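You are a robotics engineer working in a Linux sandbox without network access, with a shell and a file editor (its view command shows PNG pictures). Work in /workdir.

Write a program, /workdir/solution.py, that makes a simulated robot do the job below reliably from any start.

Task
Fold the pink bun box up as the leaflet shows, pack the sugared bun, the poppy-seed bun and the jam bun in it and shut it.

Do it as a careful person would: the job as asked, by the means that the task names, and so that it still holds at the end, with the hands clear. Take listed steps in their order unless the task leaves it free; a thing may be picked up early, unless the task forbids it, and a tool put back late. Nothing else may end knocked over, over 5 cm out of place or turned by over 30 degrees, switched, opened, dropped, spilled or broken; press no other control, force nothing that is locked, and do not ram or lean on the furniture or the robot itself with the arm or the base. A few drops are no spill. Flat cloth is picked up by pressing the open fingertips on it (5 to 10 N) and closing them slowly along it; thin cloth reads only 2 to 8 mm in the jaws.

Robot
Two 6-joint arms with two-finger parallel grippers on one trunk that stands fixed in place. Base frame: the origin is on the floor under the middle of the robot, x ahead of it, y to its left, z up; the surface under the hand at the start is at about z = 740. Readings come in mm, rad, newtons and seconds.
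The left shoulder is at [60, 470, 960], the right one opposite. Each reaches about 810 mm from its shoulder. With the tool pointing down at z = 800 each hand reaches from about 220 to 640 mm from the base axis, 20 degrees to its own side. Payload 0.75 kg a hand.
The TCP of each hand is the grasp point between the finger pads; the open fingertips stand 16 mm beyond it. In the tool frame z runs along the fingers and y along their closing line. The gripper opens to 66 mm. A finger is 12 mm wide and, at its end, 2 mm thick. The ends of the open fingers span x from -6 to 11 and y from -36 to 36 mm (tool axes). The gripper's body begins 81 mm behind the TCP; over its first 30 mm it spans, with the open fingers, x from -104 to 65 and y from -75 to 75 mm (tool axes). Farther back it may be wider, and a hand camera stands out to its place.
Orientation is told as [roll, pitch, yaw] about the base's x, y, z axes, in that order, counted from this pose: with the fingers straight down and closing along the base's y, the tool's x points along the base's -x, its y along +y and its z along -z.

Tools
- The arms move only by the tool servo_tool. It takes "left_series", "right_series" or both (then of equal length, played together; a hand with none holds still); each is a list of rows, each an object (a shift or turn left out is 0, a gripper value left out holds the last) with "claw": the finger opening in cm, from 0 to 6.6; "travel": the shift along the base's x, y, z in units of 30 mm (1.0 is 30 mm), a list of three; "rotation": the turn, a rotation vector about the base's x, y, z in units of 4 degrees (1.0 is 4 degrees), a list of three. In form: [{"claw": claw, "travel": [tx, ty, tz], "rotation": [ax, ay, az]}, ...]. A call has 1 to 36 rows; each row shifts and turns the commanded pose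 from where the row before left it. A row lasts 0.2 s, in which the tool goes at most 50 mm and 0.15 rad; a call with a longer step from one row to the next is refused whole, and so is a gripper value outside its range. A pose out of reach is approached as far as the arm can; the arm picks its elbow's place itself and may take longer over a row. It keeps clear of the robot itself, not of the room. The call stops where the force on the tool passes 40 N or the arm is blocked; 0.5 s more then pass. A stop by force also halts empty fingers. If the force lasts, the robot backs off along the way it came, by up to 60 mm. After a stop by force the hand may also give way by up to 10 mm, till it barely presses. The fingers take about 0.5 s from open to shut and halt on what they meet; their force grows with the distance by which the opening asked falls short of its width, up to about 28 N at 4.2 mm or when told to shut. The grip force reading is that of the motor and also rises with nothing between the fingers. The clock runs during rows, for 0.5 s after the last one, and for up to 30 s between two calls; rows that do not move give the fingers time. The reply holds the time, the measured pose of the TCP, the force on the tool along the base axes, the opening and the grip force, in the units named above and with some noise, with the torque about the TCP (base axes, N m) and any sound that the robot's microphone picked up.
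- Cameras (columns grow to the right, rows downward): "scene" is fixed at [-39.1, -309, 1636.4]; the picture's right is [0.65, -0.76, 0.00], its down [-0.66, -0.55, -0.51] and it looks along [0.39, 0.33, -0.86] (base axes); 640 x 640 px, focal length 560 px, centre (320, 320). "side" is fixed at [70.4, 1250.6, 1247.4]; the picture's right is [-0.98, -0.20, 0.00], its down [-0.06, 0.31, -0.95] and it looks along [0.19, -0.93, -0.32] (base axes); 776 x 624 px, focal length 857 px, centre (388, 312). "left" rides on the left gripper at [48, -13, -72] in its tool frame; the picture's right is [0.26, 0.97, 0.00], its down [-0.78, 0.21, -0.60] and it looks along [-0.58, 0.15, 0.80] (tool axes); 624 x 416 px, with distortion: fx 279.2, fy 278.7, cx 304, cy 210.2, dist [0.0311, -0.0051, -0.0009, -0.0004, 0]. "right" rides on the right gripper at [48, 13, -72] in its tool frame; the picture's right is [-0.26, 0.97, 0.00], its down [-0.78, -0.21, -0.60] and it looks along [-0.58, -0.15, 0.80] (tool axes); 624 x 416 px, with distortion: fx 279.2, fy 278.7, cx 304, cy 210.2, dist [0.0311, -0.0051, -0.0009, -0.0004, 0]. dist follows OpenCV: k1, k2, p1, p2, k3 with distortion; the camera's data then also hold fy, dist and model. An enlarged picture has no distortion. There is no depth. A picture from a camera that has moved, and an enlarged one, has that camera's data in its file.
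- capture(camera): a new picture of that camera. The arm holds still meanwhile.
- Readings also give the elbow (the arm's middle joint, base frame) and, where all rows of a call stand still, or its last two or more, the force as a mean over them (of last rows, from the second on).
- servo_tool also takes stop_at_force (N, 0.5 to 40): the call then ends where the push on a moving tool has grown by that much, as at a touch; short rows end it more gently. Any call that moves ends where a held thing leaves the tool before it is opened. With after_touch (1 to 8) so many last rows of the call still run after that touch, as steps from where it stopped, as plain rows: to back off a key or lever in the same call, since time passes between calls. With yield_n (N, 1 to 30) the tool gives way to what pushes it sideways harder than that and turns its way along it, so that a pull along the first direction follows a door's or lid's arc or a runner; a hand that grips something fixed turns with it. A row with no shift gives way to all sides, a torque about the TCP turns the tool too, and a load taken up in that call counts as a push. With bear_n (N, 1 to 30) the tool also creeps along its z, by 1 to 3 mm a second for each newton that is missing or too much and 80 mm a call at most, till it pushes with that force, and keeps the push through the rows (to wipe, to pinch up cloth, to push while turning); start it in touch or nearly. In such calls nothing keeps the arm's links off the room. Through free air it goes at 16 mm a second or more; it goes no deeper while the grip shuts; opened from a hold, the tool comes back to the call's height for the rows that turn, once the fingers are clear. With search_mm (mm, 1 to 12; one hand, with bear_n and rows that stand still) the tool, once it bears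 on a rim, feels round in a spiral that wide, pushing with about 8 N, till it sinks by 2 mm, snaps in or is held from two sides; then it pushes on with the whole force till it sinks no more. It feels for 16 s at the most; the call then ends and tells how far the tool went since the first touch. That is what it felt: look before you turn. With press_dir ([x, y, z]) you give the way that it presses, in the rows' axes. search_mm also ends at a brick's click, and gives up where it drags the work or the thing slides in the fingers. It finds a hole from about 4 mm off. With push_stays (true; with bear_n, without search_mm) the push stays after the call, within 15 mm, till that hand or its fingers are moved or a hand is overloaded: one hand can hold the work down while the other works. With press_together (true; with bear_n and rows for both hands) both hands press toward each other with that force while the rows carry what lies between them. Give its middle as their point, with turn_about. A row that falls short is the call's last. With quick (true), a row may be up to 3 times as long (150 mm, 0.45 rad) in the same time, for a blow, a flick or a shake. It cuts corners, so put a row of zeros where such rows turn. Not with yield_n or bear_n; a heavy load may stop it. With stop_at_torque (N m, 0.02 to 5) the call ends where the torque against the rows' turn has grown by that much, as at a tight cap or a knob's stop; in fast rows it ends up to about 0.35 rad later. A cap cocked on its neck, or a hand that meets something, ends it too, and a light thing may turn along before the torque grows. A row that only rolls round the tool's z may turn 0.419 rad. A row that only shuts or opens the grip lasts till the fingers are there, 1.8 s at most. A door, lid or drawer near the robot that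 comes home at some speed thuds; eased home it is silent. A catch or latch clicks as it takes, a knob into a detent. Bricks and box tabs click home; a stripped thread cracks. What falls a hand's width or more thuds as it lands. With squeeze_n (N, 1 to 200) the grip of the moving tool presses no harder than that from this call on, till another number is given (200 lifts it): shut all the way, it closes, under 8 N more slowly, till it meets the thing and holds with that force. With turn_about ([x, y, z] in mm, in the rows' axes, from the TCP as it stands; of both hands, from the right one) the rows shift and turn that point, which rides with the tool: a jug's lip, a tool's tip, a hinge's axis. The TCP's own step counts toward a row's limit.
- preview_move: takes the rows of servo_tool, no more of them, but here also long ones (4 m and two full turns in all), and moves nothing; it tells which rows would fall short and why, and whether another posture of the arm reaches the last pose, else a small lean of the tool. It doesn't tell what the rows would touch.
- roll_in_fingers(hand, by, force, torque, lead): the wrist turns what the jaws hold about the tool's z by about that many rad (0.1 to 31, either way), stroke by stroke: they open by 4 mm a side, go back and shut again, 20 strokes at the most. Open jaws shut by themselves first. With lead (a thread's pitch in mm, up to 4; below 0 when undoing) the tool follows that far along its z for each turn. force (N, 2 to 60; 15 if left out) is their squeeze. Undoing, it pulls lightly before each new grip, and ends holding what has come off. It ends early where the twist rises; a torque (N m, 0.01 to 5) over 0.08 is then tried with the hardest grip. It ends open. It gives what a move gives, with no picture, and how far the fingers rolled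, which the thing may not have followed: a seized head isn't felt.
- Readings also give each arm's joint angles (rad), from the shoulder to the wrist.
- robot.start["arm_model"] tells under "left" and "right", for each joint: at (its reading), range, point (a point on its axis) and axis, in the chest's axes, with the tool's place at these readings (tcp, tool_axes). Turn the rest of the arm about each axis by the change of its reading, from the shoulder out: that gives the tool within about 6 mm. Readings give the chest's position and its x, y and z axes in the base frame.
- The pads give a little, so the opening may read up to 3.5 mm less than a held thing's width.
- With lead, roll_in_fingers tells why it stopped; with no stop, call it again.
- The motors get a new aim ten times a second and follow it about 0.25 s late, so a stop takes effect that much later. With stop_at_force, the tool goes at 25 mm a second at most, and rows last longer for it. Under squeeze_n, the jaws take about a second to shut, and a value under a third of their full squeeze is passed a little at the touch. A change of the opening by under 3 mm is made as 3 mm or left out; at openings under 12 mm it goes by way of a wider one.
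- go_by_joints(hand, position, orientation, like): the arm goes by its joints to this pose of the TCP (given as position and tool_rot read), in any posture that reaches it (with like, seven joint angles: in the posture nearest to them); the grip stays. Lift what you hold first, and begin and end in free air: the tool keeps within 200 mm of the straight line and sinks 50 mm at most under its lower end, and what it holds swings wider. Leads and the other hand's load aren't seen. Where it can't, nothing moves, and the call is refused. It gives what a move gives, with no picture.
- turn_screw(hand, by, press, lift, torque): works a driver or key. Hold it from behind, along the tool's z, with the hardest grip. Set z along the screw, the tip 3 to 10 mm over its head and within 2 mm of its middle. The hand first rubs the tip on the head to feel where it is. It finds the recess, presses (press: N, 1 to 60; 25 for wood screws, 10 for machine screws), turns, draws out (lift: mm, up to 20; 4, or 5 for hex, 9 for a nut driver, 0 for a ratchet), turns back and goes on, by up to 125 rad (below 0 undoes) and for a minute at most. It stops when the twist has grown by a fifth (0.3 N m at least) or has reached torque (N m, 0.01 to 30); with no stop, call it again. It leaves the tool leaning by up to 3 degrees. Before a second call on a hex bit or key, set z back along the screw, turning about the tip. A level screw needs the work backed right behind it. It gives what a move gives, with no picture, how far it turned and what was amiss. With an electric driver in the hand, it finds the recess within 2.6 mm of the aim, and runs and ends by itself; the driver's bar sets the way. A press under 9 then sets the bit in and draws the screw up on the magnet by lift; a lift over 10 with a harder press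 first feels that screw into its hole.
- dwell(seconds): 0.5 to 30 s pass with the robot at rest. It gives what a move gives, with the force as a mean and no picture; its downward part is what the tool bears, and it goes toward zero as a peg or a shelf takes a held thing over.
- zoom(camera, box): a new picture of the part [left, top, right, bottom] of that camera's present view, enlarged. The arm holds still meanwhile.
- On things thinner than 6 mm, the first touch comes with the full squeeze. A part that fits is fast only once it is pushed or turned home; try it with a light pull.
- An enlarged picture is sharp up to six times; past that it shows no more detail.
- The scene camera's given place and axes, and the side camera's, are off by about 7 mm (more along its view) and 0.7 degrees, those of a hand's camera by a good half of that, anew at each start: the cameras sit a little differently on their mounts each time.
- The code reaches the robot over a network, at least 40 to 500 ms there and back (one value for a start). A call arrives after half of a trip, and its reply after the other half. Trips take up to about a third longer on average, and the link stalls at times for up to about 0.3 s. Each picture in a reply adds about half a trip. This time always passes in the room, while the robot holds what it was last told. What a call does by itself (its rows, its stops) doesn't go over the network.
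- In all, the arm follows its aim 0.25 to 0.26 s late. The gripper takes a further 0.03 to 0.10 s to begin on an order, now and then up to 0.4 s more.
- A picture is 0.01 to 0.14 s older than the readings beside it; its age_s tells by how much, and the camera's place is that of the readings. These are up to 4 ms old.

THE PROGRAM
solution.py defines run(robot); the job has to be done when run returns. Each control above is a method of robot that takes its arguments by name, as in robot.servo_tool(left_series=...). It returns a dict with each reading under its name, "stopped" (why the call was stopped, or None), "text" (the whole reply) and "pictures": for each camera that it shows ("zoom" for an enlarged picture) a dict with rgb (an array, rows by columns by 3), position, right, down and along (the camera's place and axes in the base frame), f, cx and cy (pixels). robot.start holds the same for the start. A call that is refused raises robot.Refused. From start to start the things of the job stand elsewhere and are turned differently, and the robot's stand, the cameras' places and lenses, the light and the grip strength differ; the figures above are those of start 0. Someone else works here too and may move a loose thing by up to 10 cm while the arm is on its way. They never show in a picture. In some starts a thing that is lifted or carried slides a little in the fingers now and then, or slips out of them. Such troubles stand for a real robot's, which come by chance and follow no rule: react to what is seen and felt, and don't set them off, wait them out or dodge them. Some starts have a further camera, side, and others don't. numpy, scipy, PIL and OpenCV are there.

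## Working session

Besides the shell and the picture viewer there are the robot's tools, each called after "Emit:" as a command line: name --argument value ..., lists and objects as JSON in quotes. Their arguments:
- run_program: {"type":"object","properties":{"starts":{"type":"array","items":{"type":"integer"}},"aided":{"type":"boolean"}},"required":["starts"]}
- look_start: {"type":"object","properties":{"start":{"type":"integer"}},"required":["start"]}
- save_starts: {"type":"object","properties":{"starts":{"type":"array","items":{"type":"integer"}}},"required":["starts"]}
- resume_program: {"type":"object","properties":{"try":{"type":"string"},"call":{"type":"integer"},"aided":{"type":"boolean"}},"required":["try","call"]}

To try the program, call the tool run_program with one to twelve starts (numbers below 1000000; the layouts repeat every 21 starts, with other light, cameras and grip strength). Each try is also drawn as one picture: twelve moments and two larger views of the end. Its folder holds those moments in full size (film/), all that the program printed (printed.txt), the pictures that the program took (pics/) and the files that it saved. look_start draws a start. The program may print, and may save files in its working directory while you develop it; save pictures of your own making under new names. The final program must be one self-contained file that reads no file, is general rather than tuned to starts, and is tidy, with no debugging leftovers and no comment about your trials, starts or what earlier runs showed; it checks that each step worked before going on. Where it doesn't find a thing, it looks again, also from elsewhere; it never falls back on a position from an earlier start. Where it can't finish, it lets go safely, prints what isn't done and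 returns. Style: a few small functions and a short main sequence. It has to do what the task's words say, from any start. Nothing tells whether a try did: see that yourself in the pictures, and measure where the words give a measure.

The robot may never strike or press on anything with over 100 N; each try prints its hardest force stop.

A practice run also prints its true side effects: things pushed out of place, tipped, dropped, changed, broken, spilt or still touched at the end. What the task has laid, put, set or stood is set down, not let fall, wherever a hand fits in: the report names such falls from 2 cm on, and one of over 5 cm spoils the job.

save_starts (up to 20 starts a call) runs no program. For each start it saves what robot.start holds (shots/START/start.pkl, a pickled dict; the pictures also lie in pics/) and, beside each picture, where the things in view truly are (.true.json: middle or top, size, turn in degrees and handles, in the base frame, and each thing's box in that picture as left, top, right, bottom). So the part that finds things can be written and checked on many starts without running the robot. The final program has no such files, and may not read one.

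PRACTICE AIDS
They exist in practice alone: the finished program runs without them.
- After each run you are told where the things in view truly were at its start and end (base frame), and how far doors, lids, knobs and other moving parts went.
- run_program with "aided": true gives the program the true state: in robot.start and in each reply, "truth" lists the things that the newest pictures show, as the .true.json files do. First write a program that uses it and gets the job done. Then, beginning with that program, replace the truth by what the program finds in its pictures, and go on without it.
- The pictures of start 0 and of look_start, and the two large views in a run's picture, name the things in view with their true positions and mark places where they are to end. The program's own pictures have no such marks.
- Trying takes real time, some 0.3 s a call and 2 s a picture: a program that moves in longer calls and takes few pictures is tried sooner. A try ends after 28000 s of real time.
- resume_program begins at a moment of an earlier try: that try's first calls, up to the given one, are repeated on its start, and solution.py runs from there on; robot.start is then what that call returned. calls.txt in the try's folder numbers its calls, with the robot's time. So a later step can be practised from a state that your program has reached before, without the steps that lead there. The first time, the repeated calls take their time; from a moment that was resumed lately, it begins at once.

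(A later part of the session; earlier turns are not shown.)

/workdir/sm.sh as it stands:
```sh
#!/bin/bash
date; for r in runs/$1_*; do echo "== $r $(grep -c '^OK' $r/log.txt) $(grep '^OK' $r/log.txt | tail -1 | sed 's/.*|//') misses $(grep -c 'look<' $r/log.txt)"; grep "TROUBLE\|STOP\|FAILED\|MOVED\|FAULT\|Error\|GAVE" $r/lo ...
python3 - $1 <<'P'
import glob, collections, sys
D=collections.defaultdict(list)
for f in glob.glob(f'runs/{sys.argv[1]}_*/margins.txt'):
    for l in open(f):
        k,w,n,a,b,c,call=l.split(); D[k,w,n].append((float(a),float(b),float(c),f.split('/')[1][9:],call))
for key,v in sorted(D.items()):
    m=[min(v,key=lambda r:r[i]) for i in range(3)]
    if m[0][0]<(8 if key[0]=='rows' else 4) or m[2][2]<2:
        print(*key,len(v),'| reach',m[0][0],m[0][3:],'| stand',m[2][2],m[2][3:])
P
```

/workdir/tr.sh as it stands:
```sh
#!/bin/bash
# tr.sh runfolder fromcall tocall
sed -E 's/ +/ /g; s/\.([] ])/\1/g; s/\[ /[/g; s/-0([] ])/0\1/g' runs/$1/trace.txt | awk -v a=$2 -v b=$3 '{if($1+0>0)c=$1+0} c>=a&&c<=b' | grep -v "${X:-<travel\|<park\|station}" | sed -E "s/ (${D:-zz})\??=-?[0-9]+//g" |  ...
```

Emit:
run_program --starts '[253,256,257,258,259,261,262,263,264,265,266,267]' --aided true

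```text
start 253: the program ran to its end; ended at 1022 s after 566 calls; force stops 0; side effects: none; picture: runs/113_start253/film.png
truly, at the start (base frame, mm): pink bun box middle [366.0, 112.0, 741.0], turned -69.0 degrees; sugared bun middle [385.0, -184.0, 762.0], turned 82.0 degrees; pink bun box inside top [370.0, 114.0, 742.0], turned -69.0 degrees; poppy-seed bun middle [469.0, -197.0, 762.0], turned 152.0 degrees; jam bun middle [553.0, -209.0, 762.0], turned -138.0 degrees; bun platter middle [469.0, -197.0, 745.0], turned -98.0 degrees; pink bun box front wall middle [287.0, 82.0, 741.0], turned to 0.0 degrees (shut 90.0, open 0.0); pink bun box right inner wall middle [439.0, -77.0, 741.0], turned to 0.0 degrees (shut 90.0, open 0.0); pink bun box back wall middle [445.0, 143.0, 741.0], turned to -0.0 degrees (shut 90.0, open 0.0); pink bun box right wall top middle [427.0, -47.0, 741.0], turned to 0.0 degrees (shut 90.0, open 0.0); pink bun box right front ear middle [334.0, -36.0, 741.0], turned to -0.0 degrees (shut 90.0, open 0.0); pink bun box right outer wall middle [415.0, -16.0, 741.0], turned to -0.0 degrees (shut 90.0, open 0.0); pink bun box left front ear middle [243.0, 201.0, 741.0], turned to -0.0 degrees (shut 90.0, open 0.0); pink bun box left outer wall middle [317.0, 240.0, 741.0], turned to -0.0 degrees (shut 90.0, open 0.0); pink bun box right back ear middle [489.0, 24.0, 741.0], turned to 0.0 degrees (shut 90.0, open 0.0); pink bun box left back ear middle [398.0, 261.0, 741.0], turned to 0.0 degrees (shut 90.0, open 0.0)
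truly, at the end (base frame, mm): pink bun box middle [370.0, 171.0, 741.0], turned -87.0 degrees; sugared bun middle [385.0, -184.0, 762.0], turned 82.0 degrees; pink bun box inside top [374.0, 172.0, 742.0], turned -87.0 degrees; poppy-seed bun middle [469.0, -197.0, 762.0], turned 152.0 degrees; jam bun middle [553.0, -209.0, 762.0], turned -138.0 degrees
truly, parts that move: pink bun box front wall turns from 90 (shut) to 0 (open) degrees: 0 at the start, 0 to 147.6 on the way, 87.2 at the end; pink bun box right inner wall turns from 90 (shut) to 0 (open) degrees: 0 at the start, -0.7 to 155.9 on the way, 91.9 at the end; pink bun box back wall turns from 90 (shut) to 0 (open) degrees: -0 at the start, -0.1 to 91.9 on the way, 85.4 at the end; pink bun box right wall top turns from 90 (shut) to 0 (open) degrees: 0 at the start, -0.5 to 88.3 on the way, 87.5 at the end; pink bun box right front ear turns from 90 (shut) to 0 (open) degrees: -0 at the start, -23.2 to 169.9 on the way, 89.5 at the end; pink bun box right outer wall turns from 90 (shut) to 0 (open) degrees: -0 at the start, -0.1 to 90.5 on the way, 89.5 at the end; pink bun box left front ear turns from 90 (shut) to 0 (open) degrees: -0 at the start, -23 to -0 on the way, -9.3 at the end; pink bun box left outer wall turns from 90 (shut) to 0 (open) degrees: -0 at the start, -0 to 1.7 on the way, 0 at the end

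start 256: the program ran to its end; ended at 1137 s after 624 calls; force stops 0; side effects: none; picture: runs/113_start256/film.png
truly, at the start (base frame, mm): pink bun box middle [337.0, 69.0, 741.0], turned -129.0 degrees; sugared bun middle [573.0, -305.0, 762.0], turned -120.0 degrees; pink bun box inside top [340.0, 67.0, 742.0], turned -129.0 degrees; poppy-seed bun middle [499.0, -263.0, 762.0], turned -50.0 degrees; jam bun middle [426.0, -220.0, 762.0], turned 20.0 degrees; pink bun box front wall middle [271.0, 122.0, 741.0], turned to -0.0 degrees (shut 90.0, open 0.0); pink bun box back wall middle [403.0, 17.0, 741.0], turned to -0.0 degrees (shut 90.0, open 0.0); pink bun box left outer wall middle [422.0, 177.0, 741.0], turned to -0.0 degrees (shut 90.0, open 0.0); pink bun box left front ear middle [351.0, 220.0, 741.0], turned to -0.0 degrees (shut 90.0, open 0.0); pink bun box left back ear middle [480.0, 117.0, 741.0], turned to -0.0 degrees (shut 90.0, open 0.0); pink bun box left wall top middle [443.0, 203.0, 741.0], turned to 0.0 degrees (shut 90.0, open 0.0); pink bun box right outer wall middle [251.0, -38.0, 741.0], turned to -0.0 degrees (shut 90.0, open 0.0); pink bun box right front ear middle [193.0, 22.0, 741.0], turned to -0.0 degrees (shut 90.0, open 0.0); bun platter middle [499.0, -263.0, 745.0], turned 60.0 degrees; pink bun box left inner wall middle [463.0, 228.0, 741.0], turned to 0.0 degrees (shut 90.0, open 0.0); pink bun box right back ear middle [322.0, -81.0, 741.0], turned to -0.0 degrees (shut 90.0, open 0.0)
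truly, at the end (base frame, mm): pink bun box middle [375.0, 193.0, 741.0], turned -93.0 degrees; sugared bun middle [573.0, -305.0, 762.0], turned -120.0 degrees; pink bun box inside top [378.0, 192.0, 742.0], turned -93.0 degrees; poppy-seed bun middle [499.0, -263.0, 762.0], turned -50.0 degrees; jam bun middle [426.0, -220.0, 762.0], turned 20.0 degrees; checked towel middle [319.0, 522.0, 760.0], its own corners [[289.0, 591.0, 741.0], [413.0, 541.0, 741.0], [437.0, 448.0, 741.0], [216.0, 502.0, 742.0]], 22% lying open
truly, parts that move: pink bun box front wall turns from 90 (shut) to 0 (open) degrees: -0 at the start, -0 to 149.5 on the way, 88.3 at the end; pink bun box back wall turns from 90 (shut) to 0 (open) degrees: -0 at the start, -0.2 to 86.5 on the way, 85.2 at the end; pink bun box left outer wall turns from 90 (shut) to 0 (open) degrees: -0 at the start, -0 to 0.5 on the way, 0.1 at the end; pink bun box left front ear turns from 90 (shut) to 0 (open) degrees: -0 at the start, -27.7 to -0 on the way, -12.4 at the end; pink bun box left back ear turns from 90 (shut) to 0 (open) degrees: -0 at the start, -0 to 168.4 on the way, 90 at the end; pink bun box left wall top turns from 90 (shut) to 0 (open) degrees: 0 at the start, -0.1 to 0 on the way, -0 at the end; pink bun box right outer wall turns from 90 (shut) to 0 (open) degrees: -0 at the start, -0.2 to 90.4 on the way, 89.5 at the end; pink bun box right front ear turns from 90 (shut) to 0 (open) degrees: -0 at the start, -27.7 to 171.8 on the way, 89.5 at the end

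start 257: the program ran to its end; ended at 1015 s after 500 calls; force stops 0; side effects: none; picture: runs/113_start257/film.png
truly, at the start (base frame, mm): pink bun box middle [301.0, 163.0, 741.0], turned -117.0 degrees; sugared bun middle [413.0, -176.0, 762.0], turned 8.0 degrees; pink bun box inside top [305.0, 161.0, 742.0], turned -117.0 degrees; poppy-seed bun middle [426.0, -260.0, 762.0], turned 78.0 degrees; jam bun middle [438.0, -344.0, 762.0], turned 148.0 degrees; pink bun box back wall middle [377.0, 125.0, 741.0], turned to -0.0 degrees (shut 90.0, open 0.0); pink bun box right back ear middle [318.0, 12.0, 741.0], turned to 0.0 degrees (shut 90.0, open 0.0); pink bun box lid middle [451.0, 87.0, 741.0], turned to -0.0 degrees (shut 90.0, open 0.0); bun platter middle [426.0, -260.0, 745.0], turned -172.0 degrees; pink bun box right outer wall middle [239.0, 41.0, 741.0], turned to -0.0 degrees (shut 90.0, open 0.0); pink bun box right lid wing middle [397.0, -21.0, 741.0], turned to 0.0 degrees (shut 90.0, open 0.0); pink bun box right wall top middle [224.0, 11.0, 741.0], turned to 0.0 degrees (shut 90.0, open 0.0); pink bun box front wall middle [226.0, 201.0, 741.0], turned to 0.0 degrees (shut 90.0, open 0.0); pink bun box left back ear middle [433.0, 239.0, 741.0], turned to 0.0 degrees (shut 90.0, open 0.0); pink bun box right inner wall middle [209.0, -18.0, 741.0], turned to 0.0 degrees (shut 90.0, open 0.0); pink bun box right front ear middle [170.0, 87.0, 741.0], turned to -0.0 degrees (shut 90.0, open 0.0)
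truly, at the end (base frame, mm): pink bun box middle [374.0, 199.0, 741.0], turned -97.0 degrees; sugared bun middle [413.0, -176.0, 762.0], turned 8.0 degrees; pink bun box inside top [378.0, 198.0, 742.0], turned -97.0 degrees; poppy-seed bun middle [426.0, -260.0, 762.0], turned 78.0 degrees; jam bun middle [438.0, -344.0, 762.0], turned 148.0 degrees; checked towel middle [319.0, 572.0, 760.0], its own corners [[289.0, 641.0, 741.0], [413.0, 591.0, 741.0], [435.0, 497.0, 741.0], [216.0, 552.0, 742.0]], 22% lying open
truly, parts that move: pink bun box back wall turns from 90 (shut) to 0 (open) degrees: -0 at the start, -0.1 to 90.9 on the way, 85.2 at the end; pink bun box right back ear turns from 90 (shut) to 0 (open) degrees: 0 at the start, 0 to 171.4 on the way, 89.4 at the end; pink bun box lid turns from 90 (shut) to 0 (open) degrees: -0 at the start, -0.6 to 0.2 on the way, -0.6 at the end; pink bun box right outer wall turns from 90 (shut) to 0 (open) degrees: -0 at the start, -0.1 to 90.5 on the way, 89.5 at the end; pink bun box right lid wing turns from 90 (shut) to 0 (open) degrees: 0 at the start, 0 to 0.4 on the way, 0.3 at the end; pink bun box right wall top turns from 90 (shut) to 0 (open) degrees: 0 at the start, -0.6 to 90.4 on the way, 90.4 at the end; pink bun box front wall turns from 90 (shut) to 0 (open) degrees: 0 at the start, 0 to 146.6 on the way, 87.1 at the end; pink bun box left back ear turns from 90 (shut) to 0 (open) degrees: 0 at the start, 0 to 165.5 on the way, 89.4 at the end

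start 258: the program ran to its end; ended at 1020 s after 457 calls; force stops 0; side effects: none; picture: runs/113_start258/film.png
truly, at the start (base frame, mm): pink bun box middle [376.0, 36.0, 741.0], turned -103.0 degrees; sugared bun middle [561.0, -217.0, 762.0], turned -29.0 degrees; pink bun box inside top [380.0, 35.0, 742.0], turned -103.0 degrees; poppy-seed bun middle [520.0, -292.0, 762.0], turned 41.0 degrees; jam bun middle [479.0, -366.0, 762.0], turned 111.0 degrees; pink bun box front wall middle [294.0, 55.0, 741.0], turned to 0.0 degrees (shut 90.0, open 0.0); pink bun box left front ear middle [323.0, 178.0, 741.0], turned to -0.0 degrees (shut 90.0, open 0.0); pink bun box right front ear middle [267.0, -69.0, 741.0], turned to -0.0 degrees (shut 90.0, open 0.0); pink bun box left outer wall middle [406.0, 170.0, 741.0], turned to -0.0 degrees (shut 90.0, open 0.0); pink bun box right inner wall middle [331.0, -162.0, 741.0], turned to 0.0 degrees (shut 90.0, open 0.0); pink bun box right outer wall middle [346.0, -97.0, 741.0], turned to -0.0 degrees (shut 90.0, open 0.0); pink bun box back wall middle [458.0, 18.0, 741.0], turned to -0.0 degrees (shut 90.0, open 0.0); pink bun box left wall top middle [413.0, 202.0, 741.0], turned to 0.0 degrees (shut 90.0, open 0.0); pink bun box right wall top middle [338.0, -130.0, 741.0], turned to 0.0 degrees (shut 90.0, open 0.0); pink bun box left back ear middle [484.0, 142.0, 741.0], turned to 0.0 degrees (shut 90.0, open 0.0); pink bun box left inner wall middle [420.0, 234.0, 741.0], turned to 0.0 degrees (shut 90.0, open 0.0)
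truly, at the end (base frame, mm): pink bun box middle [373.0, 179.0, 741.0], turned -97.0 degrees; sugared bun middle [561.0, -217.0, 762.0], turned -29.0 degrees; pink bun box inside top [377.0, 179.0, 742.0], turned -97.0 degrees; poppy-seed bun middle [520.0, -292.0, 762.0], turned 41.0 degrees; jam bun middle [479.0, -366.0, 762.0], turned 111.0 degrees
truly, parts that move: pink bun box front wall turns from 90 (shut) to 0 (open) degrees: 0 at the start, 0 to 148.5 on the way, 88 at the end; pink bun box left front ear turns from 90 (shut) to 0 (open) degrees: -0 at the start, -25.6 to 0.7 on the way, -11 at the end; pink bun box right front ear turns from 90 (shut) to 0 (open) degrees: -0 at the start, -23.8 to 170.1 on the way, 89.5 at the end; pink bun box left outer wall turns from 90 (shut) to 0 (open) degrees: -0 at the start, -0 to 0.7 on the way, -0 at the end; pink bun box right inner wall turns from 90 (shut) to 0 (open) degrees: 0 at the start, 0 to 155.9 on the way, 88.6 at the end; pink bun box right outer wall turns from 90 (shut) to 0 (open) degrees: -0 at the start, -0.2 to 90.3 on the way, 89.5 at the end; pink bun box back wall turns from 90 (shut) to 0 (open) degrees: -0 at the start, -0.1 to 90.7 on the way, 85.4 at the end; pink bun box left wall top turns from 90 (shut) to 0 (open) degrees: 0 at the start, 0 to 0.5 on the way, 0.5 at the end

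start 259: the program ran to its end; ended at 1038 s after 548 calls; force stops 0; side effects: none; picture: runs/113_start259/film.png
truly, at the start (base frame, mm): pink bun box middle [310.0, 30.0, 741.0], turned -107.0 degrees; sugared bun middle [401.0, -179.0, 763.0], turned 73.0 degrees; pink bun box inside top [314.0, 29.0, 742.0], turned -107.0 degrees; poppy-seed bun middle [482.0, -203.0, 763.0], turned 143.0 degrees; jam bun middle [563.0, -228.0, 763.0], turned -147.0 degrees; pink bun box left outer wall middle [351.0, 161.0, 741.0], turned to -0.0 degrees (shut 90.0, open 0.0); pink bun box back wall middle [391.0, 5.0, 741.0], turned to 0.0 degrees (shut 90.0, open 0.0); pink bun box left back ear middle [427.0, 126.0, 741.0], turned to -0.0 degrees (shut 90.0, open 0.0); pink bun box right back ear middle [351.0, -116.0, 741.0], turned to -0.0 degrees (shut 90.0, open 0.0); pink bun box left wall top middle [360.0, 192.0, 741.0], turned to -0.0 degrees (shut 90.0, open 0.0); pink bun box front wall middle [229.0, 55.0, 741.0], turned to 0.0 degrees (shut 90.0, open 0.0); pink bun box left front ear middle [268.0, 176.0, 741.0], turned to 0.0 degrees (shut 90.0, open 0.0); bun platter middle [482.0, -203.0, 746.0], turned -107.0 degrees; pink bun box right lid wing middle [435.0, -136.0, 741.0], turned to -0.1 degrees (shut 90.0, open 0.0); pink bun box right inner wall middle [249.0, -164.0, 741.0], turned to -0.0 degrees (shut 90.0, open 0.0); pink bun box right wall top middle [259.0, -133.0, 741.0], turned to -0.0 degrees (shut 90.0, open 0.0)
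truly, at the end (base frame, mm): pink bun box middle [387.0, 177.0, 741.0], turned -95.0 degrees; sugared bun middle [402.0, -181.0, 762.0], turned 73.0 degrees; pink bun box inside top [391.0, 177.0, 742.0], turned -95.0 degrees; poppy-seed bun middle [483.0, -203.0, 762.0], turned 143.0 degrees; jam bun middle [564.0, -226.0, 762.0], turned -147.0 degrees; checked towel middle [319.0, 572.0, 760.0], its own corners [[288.0, 641.0, 741.0], [412.0, 592.0, 741.0], [434.0, 497.0, 741.0], [216.0, 552.0, 742.0]], 22% lying open
truly, parts that move: pink bun box left outer wall turns from 90 (shut) to 0 (open) degrees: -0 at the start, -0 to 0.7 on the way, 0.6 at the end; pink bun box back wall turns from 90 (shut) to 0 (open) degrees: 0 at the start, -0.1 to 85.6 on the way, 85 at the end; pink bun box left back ear turns from 90 (shut) to 0 (open) degrees: -0 at the start, -0 to 169.2 on the way, 89.4 at the end; pink bun box right back ear turns from 90 (shut) to 0 (open) degrees: -0 at the start, -0.1 to 168.5 on the way, 89.4 at the end; pink bun box left wall top turns from 90 (shut) to 0 (open) degrees: -0 at the start, -0 to -0 on the way, -0 at the end; pink bun box front wall turns from 90 (shut) to 0 (open) degrees: 0 at the start, 0 to 150.6 on the way, 87.8 at the end; pink bun box left front ear turns from 90 (shut) to 0 (open) degrees: 0 at the start, -28.2 to 0.4 on the way, -12.7 at the end; pink bun box right lid wing turns from 90 (shut) to 0 (open) degrees: -0.1 at the start, -0.2 to 0.4 on the way, 0.3 at the end

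start 261: the program ran to its end; ended at 1051 s after 603 calls; force stops 0; side effects: none; picture: runs/113_start261/film.png
truly, at the start (base frame, mm): pink bun box middle [327.0, 121.0, 741.0], turned -122.0 degrees; sugared bun middle [575.0, -245.0, 762.0], turned -92.0 degrees; pink bun box inside top [331.0, 119.0, 742.0], turned -122.0 degrees; poppy-seed bun middle [490.0, -243.0, 762.0], turned -22.0 degrees; jam bun middle [405.0, -240.0, 762.0], turned 48.0 degrees; pink bun box back wall middle [399.0, 77.0, 741.0], turned to -0.0 degrees (shut 90.0, open 0.0); bun platter middle [490.0, -243.0, 745.0], turned 88.0 degrees; pink bun box right back ear middle [330.0, -30.0, 741.0], turned to 0.0 degrees (shut 90.0, open 0.0); pink bun box right outer wall middle [254.0, 5.0, 741.0], turned to -0.0 degrees (shut 90.0, open 0.0); pink bun box front wall middle [256.0, 166.0, 741.0], turned to 0.0 degrees (shut 90.0, open 0.0); pink bun box lid middle [469.0, 32.0, 741.0], turned to -0.0 degrees (shut 90.0, open 0.0); pink bun box right wall top middle [237.0, -23.0, 741.0], turned to 0.0 degrees (shut 90.0, open 0.0); pink bun box right front ear middle [190.0, 58.0, 741.0], turned to -0.0 degrees (shut 90.0, open 0.0); pink bun box right lid wing middle [406.0, -71.0, 741.0], turned to 0.0 degrees (shut 90.0, open 0.0); pink bun box left back ear middle [465.0, 185.0, 741.0], turned to 0.0 degrees (shut 90.0, open 0.0); pink bun box left outer wall middle [400.0, 238.0, 741.0], turned to -0.0 degrees (shut 90.0, open 0.0)
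truly, at the end (base frame, mm): pink bun box middle [377.0, 196.0, 741.0], turned -92.0 degrees; sugared bun middle [575.0, -245.0, 762.0], turned -92.0 degrees; pink bun box inside top [381.0, 196.0, 742.0], turned -92.0 degrees; poppy-seed bun middle [490.0, -243.0, 762.0], turned -22.0 degrees; jam bun middle [405.0, -240.0, 762.0], turned 48.0 degrees; checked towel middle [319.0, 521.0, 760.0], its own corners [[289.0, 591.0, 741.0], [413.0, 541.0, 741.0], [437.0, 442.0, 741.0], [216.0, 502.0, 742.0]], 23% lying open
truly, parts that move: pink bun box back wall turns from 90 (shut) to 0 (open) degrees: -0 at the start, -0.1 to 91.5 on the way, 85.3 at the end; pink bun box right back ear turns from 90 (shut) to 0 (open) degrees: 0 at the start, 0 to 170.5 on the way, 89.4 at the end; pink bun box right outer wall turns from 90 (shut) to 0 (open) degrees: -0 at the start, -0.1 to 90 on the way, 89.5 at the end; pink bun box front wall turns from 90 (shut) to 0 (open) degrees: 0 at the start, 0 to 147.7 on the way, 87.4 at the end; pink bun box lid turns from 90 (shut) to 0 (open) degrees: -0 at the start, -0.3 to 0.2 on the way, -0.2 at the end; pink bun box right wall top turns from 90 (shut) to 0 (open) degrees: 0 at the start, -0.2 to 91 on the way, 91 at the end; pink bun box right front ear turns from 90 (shut) to 0 (open) degrees: -0 at the start, -23.3 to 169.6 on the way, 89.5 at the end; pink bun box right lid wing turns from 90 (shut) to 0 (open) degrees: 0 at the start, -1.4 to 0.3 on the way, -1.2 at the end

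start 262: the program ran to its end; ended at 1029 s after 519 calls; force stops 0; side effects: none; picture: runs/113_start262/film.png
truly, at the start (base frame, mm): pink bun box middle [320.0, 189.0, 741.0], turned -112.0 degrees; sugared bun middle [425.0, -266.0, 762.0], turned -126.0 degrees; pink bun box inside top [324.0, 188.0, 742.0], turned -112.0 degrees; poppy-seed bun middle [357.0, -216.0, 762.0], turned -56.0 degrees; jam bun middle [289.0, -165.0, 762.0], turned 14.0 degrees; bun platter middle [357.0, -216.0, 745.0], turned 54.0 degrees; pink bun box right outer wall middle [269.0, 62.0, 741.0], turned to -0.0 degrees (shut 90.0, open 0.0); pink bun box right wall top middle [256.0, 31.0, 741.0], turned to 0.0 degrees (shut 90.0, open 0.0); pink bun box right front ear middle [196.0, 103.0, 741.0], turned to -0.0 degrees (shut 90.0, open 0.0); pink bun box right back ear middle [349.0, 41.0, 741.0], turned to 0.0 degrees (shut 90.0, open 0.0); pink bun box right inner wall middle [244.0, 1.0, 741.0], turned to 0.0 degrees (shut 90.0, open 0.0); pink bun box front wall middle [242.0, 221.0, 741.0], turned to 0.0 degrees (shut 90.0, open 0.0); pink bun box right lid wing middle [432.0, 14.0, 741.0], turned to 0.0 degrees (shut 90.0, open 0.0); pink bun box back wall middle [399.0, 158.0, 741.0], turned to -0.0 degrees (shut 90.0, open 0.0); bun box leaflet middle [698.0, -169.0, 883.0], turned -107.0 degrees; pink bun box lid middle [476.0, 126.0, 741.0], turned to -0.0 degrees (shut 90.0, open 0.0)
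truly, at the end (base frame, mm): pink bun box middle [378.0, 190.0, 741.0], turned -96.0 degrees; sugared bun middle [425.0, -266.0, 762.0], turned -126.0 degrees; pink bun box inside top [382.0, 190.0, 742.0], turned -96.0 degrees; poppy-seed bun middle [357.0, -216.0, 762.0], turned -56.0 degrees; jam bun middle [289.0, -165.0, 762.0], turned 14.0 degrees; checked towel middle [319.0, 622.0, 760.0], its own corners [[288.0, 691.0, 741.0], [412.0, 642.0, 741.0], [434.0, 547.0, 741.0], [216.0, 602.0, 742.0]], 22% lying open
truly, parts that move: pink bun box right outer wall turns from 90 (shut) to 0 (open) degrees: -0 at the start, -0.1 to 90.4 on the way, 89.6 at the end; pink bun box right wall top turns from 90 (shut) to 0 (open) degrees: 0 at the start, -0.3 to 91 on the way, 90.9 at the end; pink bun box right front ear turns from 90 (shut) to 0 (open) degrees: -0 at the start, -30.5 to 170.6 on the way, 89.5 at the end; pink bun box right back ear turns from 90 (shut) to 0 (open) degrees: 0 at the start, 0 to 170.1 on the way, 89.6 at the end; pink bun box right inner wall turns from 90 (shut) to 0 (open) degrees: 0 at the start, -0.5 to 155.9 on the way, 88.4 at the end; pink bun box front wall turns from 90 (shut) to 0 (open) degrees: 0 at the start, 0 to 151.1 on the way, 89.5 at the end; pink bun box right lid wing turns from 90 (shut) to 0 (open) degrees: 0 at the start, 0 to 0.4 on the way, 0.2 at the end; pink bun box back wall turns from 90 (shut) to 0 (open) degrees: -0 at the start, -0.1 to 86 on the way, 85 at the end

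start 263: the program ran to its end; ended at 916 s after 505 calls; force stops 0; side effects: none; picture: runs/113_start263/film.png
truly, at the start (base frame, mm): pink bun box middle [328.0, 246.0, 741.0], turned -99.0 degrees; sugared bun middle [493.0, -21.0, 762.0], turned 63.0 degrees; pink bun box inside top [332.0, 246.0, 742.0], turned -99.0 degrees; poppy-seed bun middle [569.0, -60.0, 762.0], turned 133.0 degrees; jam bun middle [645.0, -99.0, 762.0], turned -157.0 degrees; kefir jar lid middle [420.0, -588.0, 747.0], turned 90.0 degrees; kefir maker middle [450.0, -760.0, 767.0], turned -90.0 degrees; kefir jar lid middle [502.0, -588.0, 747.0], turned 90.0 degrees; kefir jar lid middle [420.0, -510.0, 747.0], turned 90.0 degrees; kefir jar lid middle [502.0, -510.0, 747.0], turned 90.0 degrees; kefir jar lid middle [420.0, -432.0, 747.0], turned 90.0 degrees; kefir jar lid middle [502.0, -432.0, 747.0], turned 90.0 degrees; cherry kefir jar middle [435.0, -935.0, 775.0], turned -90.0 degrees; kefir maker cover middle [640.0, -545.0, 782.0], turned -90.0 degrees; pink bun box back wall middle [412.0, 234.0, 741.0], turned to -0.0 degrees (shut 90.0, open 0.0); pink bun box front wall middle [245.0, 259.0, 741.0], turned to 0.0 degrees (shut 90.0, open 0.0)
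truly, at the end (base frame, mm): pink bun box middle [364.0, 210.0, 741.0], turned -92.0 degrees; sugared bun middle [493.0, -21.0, 762.0], turned 63.0 degrees; pink bun box inside top [368.0, 210.0, 742.0], turned -92.0 degrees; poppy-seed bun middle [569.0, -60.0, 762.0], turned 133.0 degrees; jam bun middle [645.0, -99.0, 762.0], turned -157.0 degrees
truly, parts that move: pink bun box back wall turns from 90 (shut) to 0 (open) degrees: -0 at the start, -0.2 to 91.7 on the way, 85.3 at the end; pink bun box front wall turns from 90 (shut) to 0 (open) degrees: 0 at the start, 0 to 151 on the way, 89.4 at the end; pink bun box right front ear turns from 90 (shut) to 0 (open) degrees: -0 at the start, -30.4 to 170.1 on the way, 89.5 at the end; pink bun box right outer wall turns from 90 (shut) to 0 (open) degrees: -0 at the start, -0.2 to 90.3 on the way, 89.6 at the end; pink bun box right wall top turns from 90 (shut) to 0 (open) degrees: 0 at the start, -1.3 to 90.2 on the way, 90.2 at the end; pink bun box right back ear turns from 90 (shut) to 0 (open) degrees: 0 at the start, 0 to 172 on the way, 89.4 at the end; pink bun box left front ear turns from 90 (shut) to 0 (open) degrees: -0 at the start, -30.4 to 0.1 on the way, -13.8 at the end; pink bun box left outer wall turns from 90 (shut) to 0 (open) degrees: -0 at the start, -0 to 1.6 on the way, -0 at the end

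start 264: the program ran to its end; ended at 1331 s after 592 calls; force stops 0; side effects: none; picture: runs/113_start264/film.png
truly, at the start (base frame, mm): pink bun box middle [281.0, 60.0, 741.0], turned -56.0 degrees; sugared bun middle [431.0, -313.0, 762.0], turned 52.0 degrees; pink bun box inside top [284.0, 62.0, 742.0], turned -56.0 degrees; poppy-seed bun middle [498.0, -365.0, 762.0], turned 122.0 degrees; jam bun middle [565.0, -417.0, 762.0], turned -168.0 degrees; bun platter middle [498.0, -365.0, 745.0], turned -128.0 degrees; pink bun box front wall middle [211.0, 13.0, 741.0], turned to 0.0 degrees (shut 90.0, open 0.0); pink bun box right outer wall middle [358.0, -53.0, 741.0], turned to -0.0 degrees (shut 90.0, open 0.0); pink bun box right front ear middle [283.0, -91.0, 741.0], turned to -0.0 degrees (shut 90.0, open 0.0); pink bun box right wall top middle [376.0, -81.0, 741.0], turned to 0.0 degrees (shut 90.0, open 0.0); pink bun box back wall middle [351.0, 107.0, 741.0], turned to -0.0 degrees (shut 90.0, open 0.0); pink bun box right back ear middle [421.0, 1.0, 741.0], turned to 0.0 degrees (shut 90.0, open 0.0); pink bun box right inner wall middle [394.0, -108.0, 741.0], turned to 0.0 degrees (shut 90.0, open 0.0); pink bun box left front ear middle [141.0, 119.0, 741.0], turned to -0.0 degrees (shut 90.0, open 0.0); pink bun box left outer wall middle [204.0, 174.0, 741.0], turned to -0.0 degrees (shut 90.0, open 0.0); kefir jar lid middle [370.0, -632.0, 747.0], turned 90.0 degrees
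truly, at the end (base frame, mm): pink bun box middle [371.0, 191.0, 741.0], turned -92.0 degrees; sugared bun middle [431.0, -313.0, 762.0], turned 52.0 degrees; pink bun box inside top [375.0, 191.0, 742.0], turned -92.0 degrees; poppy-seed bun middle [498.0, -365.0, 762.0], turned 122.0 degrees; jam bun middle [565.0, -417.0, 762.0], turned -168.0 degrees
truly, parts that move: pink bun box front wall turns from 90 (shut) to 0 (open) degrees: 0 at the start, 0 to 150.7 on the way, 89.4 at the end; pink bun box right outer wall turns from 90 (shut) to 0 (open) degrees: -0 at the start, -0.1 to 90.5 on the way, 89.6 at the end; pink bun box right front ear turns from 90 (shut) to 0 (open) degrees: -0 at the start, -28.5 to 169.7 on the way, 89.5 at the end; pink bun box right wall top turns from 90 (shut) to 0 (open) degrees: 0 at the start, -0.1 to 89.8 on the way, 89.8 at the end; pink bun box back wall turns from 90 (shut) to 0 (open) degrees: -0 at the start, -0.1 to 86.2 on the way, 85 at the end; pink bun box right back ear turns from 90 (shut) to 0 (open) degrees: 0 at the start, 0 to 172 on the way, 89.6 at the end; pink bun box right inner wall turns from 90 (shut) to 0 (open) degrees: 0 at the start, -0.7 to 155.7 on the way, 89.5 at the end; pink bun box left front ear turns from 90 (shut) to 0 (open) degrees: -0 at the start, -28.5 to 0.1 on the way, -12.9 at the end

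start 265: the program ran to its end; ended at 869 s after 469 calls; force stops 0; side effects: none; picture: runs/113_start265/film.png
truly, at the start (base frame, mm): pink bun box middle [340.0, 68.0, 741.0], turned -75.0 degrees; sugared bun middle [525.0, -277.0, 762.0], turned -173.0 degrees; pink bun box inside top [344.0, 69.0, 742.0], turned -75.0 degrees; poppy-seed bun middle [515.0, -193.0, 762.0], turned -103.0 degrees; jam bun middle [504.0, -109.0, 762.0], turned -33.0 degrees; pink bun box right inner wall middle [393.0, -128.0, 741.0], turned to 0.0 degrees (shut 90.0, open 0.0); pink bun box right wall top middle [385.0, -96.0, 741.0], turned to 0.0 degrees (shut 90.0, open 0.0); pink bun box back wall middle [422.0, 90.0, 741.0], turned to -0.0 degrees (shut 90.0, open 0.0); pink bun box front wall middle [259.0, 46.0, 741.0], turned to 0.0 degrees (shut 90.0, open 0.0); pink bun box right outer wall middle [376.0, -64.0, 741.0], turned to -0.0 degrees (shut 90.0, open 0.0); bun platter middle [515.0, -193.0, 745.0], turned 7.0 degrees; pink bun box right front ear middle [293.0, -76.0, 741.0], turned to -0.0 degrees (shut 90.0, open 0.0); pink bun box left outer wall middle [305.0, 200.0, 741.0], turned to -0.0 degrees (shut 90.0, open 0.0); pink bun box left back ear middle [387.0, 212.0, 741.0], turned to 0.0 degrees (shut 90.0, open 0.0); pink bun box left front ear middle [227.0, 169.0, 741.0], turned to -0.0 degrees (shut 90.0, open 0.0); pink bun box right back ear middle [453.0, -33.0, 741.0], turned to 0.0 degrees (shut 90.0, open 0.0)
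truly, at the end (base frame, mm): pink bun box middle [378.0, 181.0, 741.0], turned -92.0 degrees; sugared bun middle [525.0, -277.0, 762.0], turned -173.0 degrees; pink bun box inside top [382.0, 181.0, 742.0], turned -92.0 degrees; poppy-seed bun middle [515.0, -193.0, 762.0], turned -103.0 degrees; jam bun middle [504.0, -109.0, 762.0], turned -33.0 degrees
truly, parts that move: pink bun box right inner wall turns from 90 (shut) to 0 (open) degrees: 0 at the start, -0.7 to 155.8 on the way, 87.1 at the end; pink bun box right wall top turns from 90 (shut) to 0 (open) degrees: 0 at the start, -0.3 to 92.8 on the way, 92.3 at the end; pink bun box back wall turns from 90 (shut) to 0 (open) degrees: -0 at the start, -0.1 to 85 on the way, 85 at the end; pink bun box front wall turns from 90 (shut) to 0 (open) degrees: 0 at the start, 0 to 151 on the way, 89.5 at the end; pink bun box right outer wall turns from 90 (shut) to 0 (open) degrees: -0 at the start, -0.2 to 90.4 on the way, 89.6 at the end; pink bun box right front ear turns from 90 (shut) to 0 (open) degrees: -0 at the start, -30.3 to 172 on the way, 89.5 at the end; pink bun box left outer wall turns from 90 (shut) to 0 (open) degrees: -0 at the start, -0 to 0.3 on the way, 0.2 at the end; pink bun box left back ear turns from 90 (shut) to 0 (open) degrees: 0 at the start, 0 to 169.5 on the way, 88.6 at the end

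start 266: the program ran to its end; ended at 1055 s after 506 calls; force stops 0; side effects: none; picture: runs/113_start266/film.png
truly, at the start (base frame, mm): pink bun box middle [319.0, 96.0, 741.0], turned -82.0 degrees; sugared bun middle [524.0, -184.0, 762.0], turned 21.0 degrees; pink bun box inside top [323.0, 96.0, 742.0], turned -82.0 degrees; poppy-seed bun middle [554.0, -263.0, 762.0], turned 91.0 degrees; jam bun middle [584.0, -342.0, 762.0], turned 161.0 degrees; pink bun box right inner wall middle [347.0, -105.0, 741.0], turned to 0.0 degrees (shut 90.0, open 0.0); bun platter middle [554.0, -263.0, 745.0], turned -159.0 degrees; pink bun box right wall top middle [342.0, -73.0, 741.0], turned to 0.0 degrees (shut 90.0, open 0.0); pink bun box front wall middle [235.0, 84.0, 741.0], turned to 0.0 degrees (shut 90.0, open 0.0); pink bun box right outer wall middle [338.0, -40.0, 741.0], turned to -0.0 degrees (shut 90.0, open 0.0); pink bun box back wall middle [402.0, 108.0, 741.0], turned to -0.0 degrees (shut 90.0, open 0.0); pink bun box right front ear middle [254.0, -41.0, 741.0], turned to -0.0 degrees (shut 90.0, open 0.0); pink bun box left front ear middle [219.0, 210.0, 741.0], turned to -0.0 degrees (shut 90.0, open 0.0); pink bun box left outer wall middle [299.0, 232.0, 741.0], turned to -0.0 degrees (shut 90.0, open 0.0); pink bun box right back ear middle [418.0, -18.0, 741.0], turned to 0.0 degrees (shut 90.0, open 0.0); pink bun box left wall top middle [295.0, 264.0, 741.0], turned to 0.0 degrees (shut 90.0, open 0.0)
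truly, at the end (base frame, mm): pink bun box middle [371.0, 192.0, 741.0], turned -89.0 degrees; sugared bun middle [524.0, -184.0, 762.0], turned 21.0 degrees; pink bun box inside top [375.0, 192.0, 742.0], turned -89.0 degrees; poppy-seed bun middle [554.0, -263.0, 762.0], turned 91.0 degrees; jam bun middle [584.0, -342.0, 762.0], turned 161.0 degrees
truly, parts that move: pink bun box right inner wall turns from 90 (shut) to 0 (open) degrees: 0 at the start, -0.3 to 155.8 on the way, 84.9 at the end; pink bun box right wall top turns from 90 (shut) to 0 (open) degrees: 0 at the start, -1.5 to 95 on the way, 94.5 at the end; pink bun box front wall turns from 90 (shut) to 0 (open) degrees: 0 at the start, 0 to 148.4 on the way, 88 at the end; pink bun box right outer wall turns from 90 (shut) to 0 (open) degrees: -0 at the start, -0.2 to 90.5 on the way, 89.6 at the end; pink bun box back wall turns from 90 (shut) to 0 (open) degrees: -0 at the start, -0.1 to 86.6 on the way, 85.1 at the end; pink bun box right front ear turns from 90 (shut) to 0 (open) degrees: -0 at the start, -25.3 to 172 on the way, 89.5 at the end; pink bun box left front ear turns from 90 (shut) to 0 (open) degrees: -0 at the start, -25.3 to -0 on the way, -10.9 at the end; pink bun box left outer wall turns from 90 (shut) to 0 (open) degrees: -0 at the start, -0.2 to 0.2 on the way, 0 at the end

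start 267: the program ran to its end; ended at 1181 s after 564 calls; force stops 0; side effects: none; picture: runs/113_start267/film.png
truly, at the start (base frame, mm): pink bun box middle [352.0, 149.0, 741.0], turned -66.0 degrees; sugared bun middle [440.0, -178.0, 762.0], turned -62.0 degrees; pink bun box inside top [356.0, 150.0, 742.0], turned -66.0 degrees; poppy-seed bun middle [365.0, -217.0, 762.0], turned 8.0 degrees; jam bun middle [289.0, -256.0, 762.0], turned 78.0 degrees; pink bun box front wall middle [275.0, 115.0, 741.0], turned to 0.0 degrees (shut 90.0, open 0.0); pink bun box right outer wall middle [407.0, 23.0, 741.0], turned to -0.0 degrees (shut 90.0, open 0.0); pink bun box right front ear middle [327.0, -1.0, 741.0], turned to -0.0 degrees (shut 90.0, open 0.0); pink bun box right wall top middle [420.0, -7.0, 741.0], turned to 0.0 degrees (shut 90.0, open 0.0); pink bun box back wall middle [430.0, 182.0, 741.0], turned to -0.0 degrees (shut 90.0, open 0.0); pink bun box right back ear middle [479.0, 65.0, 741.0], turned to 0.0 degrees (shut 90.0, open 0.0); pink bun box right inner wall middle [434.0, -38.0, 741.0], turned to 0.0 degrees (shut 90.0, open 0.0); pink bun box left front ear middle [226.0, 232.0, 741.0], turned to -0.0 degrees (shut 90.0, open 0.0); pink bun box left outer wall middle [298.0, 274.0, 741.0], turned to -0.0 degrees (shut 90.0, open 0.0); bun platter middle [365.0, -217.0, 745.0], turned 118.0 degrees; pink bun box lid middle [506.0, 216.0, 741.0], turned to -0.0 degrees (shut 90.0, open 0.0)
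truly, at the end (base frame, mm): pink bun box middle [380.0, 195.0, 741.0], turned -92.0 degrees; sugared bun middle [440.0, -178.0, 762.0], turned -62.0 degrees; pink bun box inside top [384.0, 195.0, 742.0], turned -92.0 degrees; poppy-seed bun middle [365.0, -217.0, 762.0], turned 8.0 degrees; jam bun middle [289.0, -256.0, 762.0], turned 78.0 degrees
truly, parts that move: pink bun box front wall turns from 90 (shut) to 0 (open) degrees: 0 at the start, 0 to 147.2 on the way, 87.2 at the end; pink bun box right outer wall turns from 90 (shut) to 0 (open) degrees: -0 at the start, -0.2 to 90.5 on the way, 89.5 at the end; pink bun box right front ear turns from 90 (shut) to 0 (open) degrees: -0 at the start, -21.8 to 170.7 on the way, 89.5 at the end; pink bun box right wall top turns from 90 (shut) to 0 (open) degrees: 0 at the start, -0.3 to 89.3 on the way, 89.3 at the end; pink bun box back wall turns from 90 (shut) to 0 (open) degrees: -0 at the start, -0.2 to 90.5 on the way, 85.2 at the end; pink bun box right back ear turns from 90 (shut) to 0 (open) degrees: 0 at the start, 0 to 170.4 on the way, 89.5 at the end; pink bun box right inner wall turns from 90 (shut) to 0 (open) degrees: 0 at the start, -0.2 to 155.8 on the way, 90 at the end; pink bun box left front ear turns from 90 (shut) to 0 (open) degrees: -0 at the start, -21.8 to -0 on the way, -8.7 at the end
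```

```bash
cd /workdir; W=140 ./sm.sh 113; grep -H BACK runs/113_*/log.txt | sed 's/runs.113_//; s/.log.txt:/ /' | tr '\n' ' '; for r in runs/113_*; do echo "$r $(grep BACK $r/log.txt)"; X=zzz W=260 ./tr.sh ${r#runs/} 0 9999 | grep -E "^ [0-9]+ (turn_back|raise_wall<|press_home)" | sed -E 's/tip\[[^]]*\] //g; s/F\[[^]]*\] w[0-9.]+//g; s/<[a-z_<]+//; s/ (front|lbe|lfe|rbe|rfe)\??=-?[0-9]+//g; s/\| \[[^]]*\]//' | awk '/press_home/{n++; next} {print} END{print "   press_home", n}' | tr '\n' ';' | cut -c1-620; echo; done
```

```text
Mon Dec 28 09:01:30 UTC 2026
== runs/113_start253 8  err[-6.  4.  0.]  misses 1
== runs/113_start256 8  err[-3.  0. -0.]  misses 2
  TROUBLE 67 locate<drag<arrange the box was moved | [370. 166. 741.] -16 t0 
== runs/113_start257 8  err[-1.  1.  0.]  misses 0
== runs/113_start258 8  err[-3.  4.  0.]  misses 0
== runs/113_start259 8  err[-3.  4. -0.]  misses 0
== runs/113_start261 8  err[-2. -1.  0.]  misses 3
  TROUBLE 65 locate<drag<arrange the box was moved | [362. 174. 741.] -13 t0 
== runs/113_start262 8  err[0. 1. 0.]  misses 0
== runs/113_start263 8  err[ 4. -1. -0.]  misses 0
== runs/113_start264 8  err[ 2.  4. -1.]  misses 1
  TROUBLE 57 move<settle<drag an arm cannot go where it has to | [281.  60. 741.] 34 t0 
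== runs/113_start265 8  err[1. 5. 0.]  misses 0
== runs/113_start266 8  err[ 1. -1. -0.]  misses 0
== runs/113_start267 8  err[-4.  2.  0.]  misses 2
  TROUBLE 70 locate<drag<arrange the box was moved | [362. 172. 741.] 9 t0 
start253 BACK 93.5 start256 BACK 87 start257 BACK 92.5 start258 BACK 92.5 start259 BACK 85.5 start261 BACK 93.5 start262 BACK 87 start263 BACK 93.5 start264 BACK 87 start265 BACK 85.5 start266 BACK 87 start267 BACK 93.5 runs/113_start253 BACK 93.5
 499 turn_back l off[2 0 1]   0 t0 back=92 ro?=40 rt?=8 ri?=92; 501 turn_back l off[2 -1 3]   0 t0 back=92 ro?=40 rt?=8 ri?=92; 512 raise_wall r off[3 -5 -4]   0 t1 back?=92 rw=-3 ro=82 rt=7 ri=92; 513 turn_back l off[3 -1 1]   0 t1 back?=92 rw=-3 ro=84 rt=7 ri=92; 514 raise_wall r off[1 -3 -2]   0 t2 back?=92 lo=2 rw=-3 ro=84 rt=7 ri=92; 515 raise_wall r off[2 -1 0]   0 t0 back?=92 ro=88 rt=23 ri=116; 516 raise_wall r off[1 -1 -3]   0 t0 back?=92 ro=87 rt=6 ri=127;   press_home 15;

runs/113_start256 BACK 87
 583 turn_back l off[1 0 0]   1 t0 back=86 ro?=41 rt?=9 ri?=92; 592 raise_wall r off[3 -1 0]   1 t0 back?=86 ro=89 rt=9 ri=93; 593 raise_wall r off[2 -1 -1]   1 t0 back?=86 ro=90 rt=77 ri=96; 594 raise_wall r off[1 0 -3]   1 t0 back?=86 ro=89 rt=76 ri=89;   press_home 5;

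runs/113_start257 BACK 92.5
 449 turn_back l off[-1 -1 0]   -2 t0 back=91 ro?=38 rt?=11 ri?=92; 451 turn_back l off[0 -1 1]   -3 t0 back=91 ro?=38 rt?=11 ri?=92; 464 raise_wall r off[1 -1 0]   -3 t0 back?=91 ro=90 rt=11 ri=93; 465 raise_wall r off[0 -2 -1]   -3 t0 back?=91 ro=90 rt=72 ri=105; 466 raise_wall r off[-1 -2 -3]   -3 t0 back?=91 ro=88 rt=69 ri=84;   press_home 6;

runs/113_start258 BACK 92.5
 409 turn_back l off[1 -1 2]   -5 t0 back=90 ro?=38 rt?=8 ri?=92; 411 turn_back l off[2 -1 3]   -5 t0 back=91 ro?=38 rt?=8 ri?=92; 423 raise_wall r off[5 -1 2]   -5 t0 back?=91 ro=88 rt=8 ri=93; 424 raise_wall r off[3 -1 -2]   -5 t0 back?=91 ro=87 rt=80 ri=54; 425 raise_wall r off[2 0 -4]   -5 t0 back?=91 ro=87 rt=70 ri=66;   press_home 6;

runs/113_start259 BACK 85.5
 512 raise_wall r off[2 -1 0]   -1 t0 back?=86 ro=90 rt=9 ri=93; 513 raise_wall r off[2 0 -1]   -1 t0 back?=86 ro=90 rt=75 ri=100; 514 raise_wall r off[1 0 -3]   -1 t0 back?=86 ro=89 rt=70 ri=92;   press_home 6;

runs/113_start261 BACK 93.5
 550 turn_back l off[1 1 1]   1 t0 back=91 ro?=37 rt?=10 ri?=92; 552 turn_back l off[1 1 2]   1 t0 back=92 ro?=37 rt?=10 ri?=92; 567 raise_wall r off[2 -2 -3]   1 t1 back?=92 ro=86 rt=9 ri=92; 568 raise_wall r off[3 -1 -1]   1 t0 back?=92 ro=89 rt=77 ri=93; 569 raise_wall r off[1 0 -4]   1 t0 back?=92 ro=88 rt=74 ri=82;   press_home 6;

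runs/113_start262 BACK 87
 470 turn_back l off[2 0 0]   -2 t0 back=86 ro?=40 rt?=8 ri?=92; 483 raise_wall r off[2 -2 -2]   -2 t0 back?=86 ro=88 rt=8 ri=93; 484 raise_wall r off[1 -1 0]   -2 t0 back?=86 ro=90 rt=74 ri=104; 485 raise_wall r off[1 -1 -3]   -2 t0 back?=86 ro=89 rt=69 ri=92;   press_home 6;

runs/113_start263 BACK 93.5
 452 turn_back l off[0 0 0]   0 t0 back=92 ro?=40 rt?=9 ri?=92; 454 turn_back l off[1 -1 1]   0 t1 back=92 ro?=40 rt?=9 ri?=92; 469 raise_wall r off[5 -3 1]   0 t2 back?=92 lo=2 rw=-3 ro=88 rt=7 ri=92; 470 raise_wall r off[5 -2 -1]   0 t0 back?=92 ro=90 rt=71 ri=89; 471 raise_wall r off[3 -1 -3]   0 t0 back?=92 ro=90 rt=66 ri=88;   press_home 6;

runs/113_start264 BACK 87
 551 turn_back l off[0 1 0]   2 t0 back=86 ro?=40 rt?=11 ri?=92; 560 raise_wall r off[2 -2 0]   2 t0 back?=86 ro=90 rt=11 ri=93; 561 raise_wall r off[3 -2 1]   1 t0 back?=86 ro=90 rt=74 ri=102; 562 raise_wall r off[2 -1 -2]   1 t0 back?=86 ro=90 rt=73 ri=92;   press_home 5;

runs/113_start265 BACK 85.5
 433 raise_wall r off[3 -1 0]   2 t0 back?=85 ro=88 rt=10 ri=93; 434 raise_wall r off[2 -2 -2]   2 t0 back?=85 ro=87 rt=81 ri=51; 435 raise_wall r off[1 -1 -4]   1 t0 back?=85 ro=87 rt=73 ri=65;   press_home 6;

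runs/113_start266 BACK 87
 462 turn_back l off[0 1 -1]   2 t0 back=86 ro?=40 rt?=8 ri?=92; 473 raise_wall r off[1 -2 -3]   2 t0 back?=87 ro=88 rt=8 ri=93; 474 raise_wall r off[3 -1 -1]   2 t0 back?=87 ro=90 rt=74 ri=103; 475 raise_wall r off[2 -1 -3]   2 t0 back?=87 ro=89 rt=71 ri=88;   press_home 6;

runs/113_start267 BACK 93.5
 523 turn_back l off[0 1 1]   3 t0 back=90 ro?=41 rt?=9 ri?=92; 530 raise_wall r off[2 -1 0]   3 t0 back?=90 ro=90 rt=9 ri=93; 531 raise_wall r off[2 -1 0]   3 t0 back?=90 ro=90 rt=73 ri=102; 532 raise_wall r off[1 0 -3]   3 t0 back?=90 ro=90 rt=70 ri=92;   press_home 5;
```

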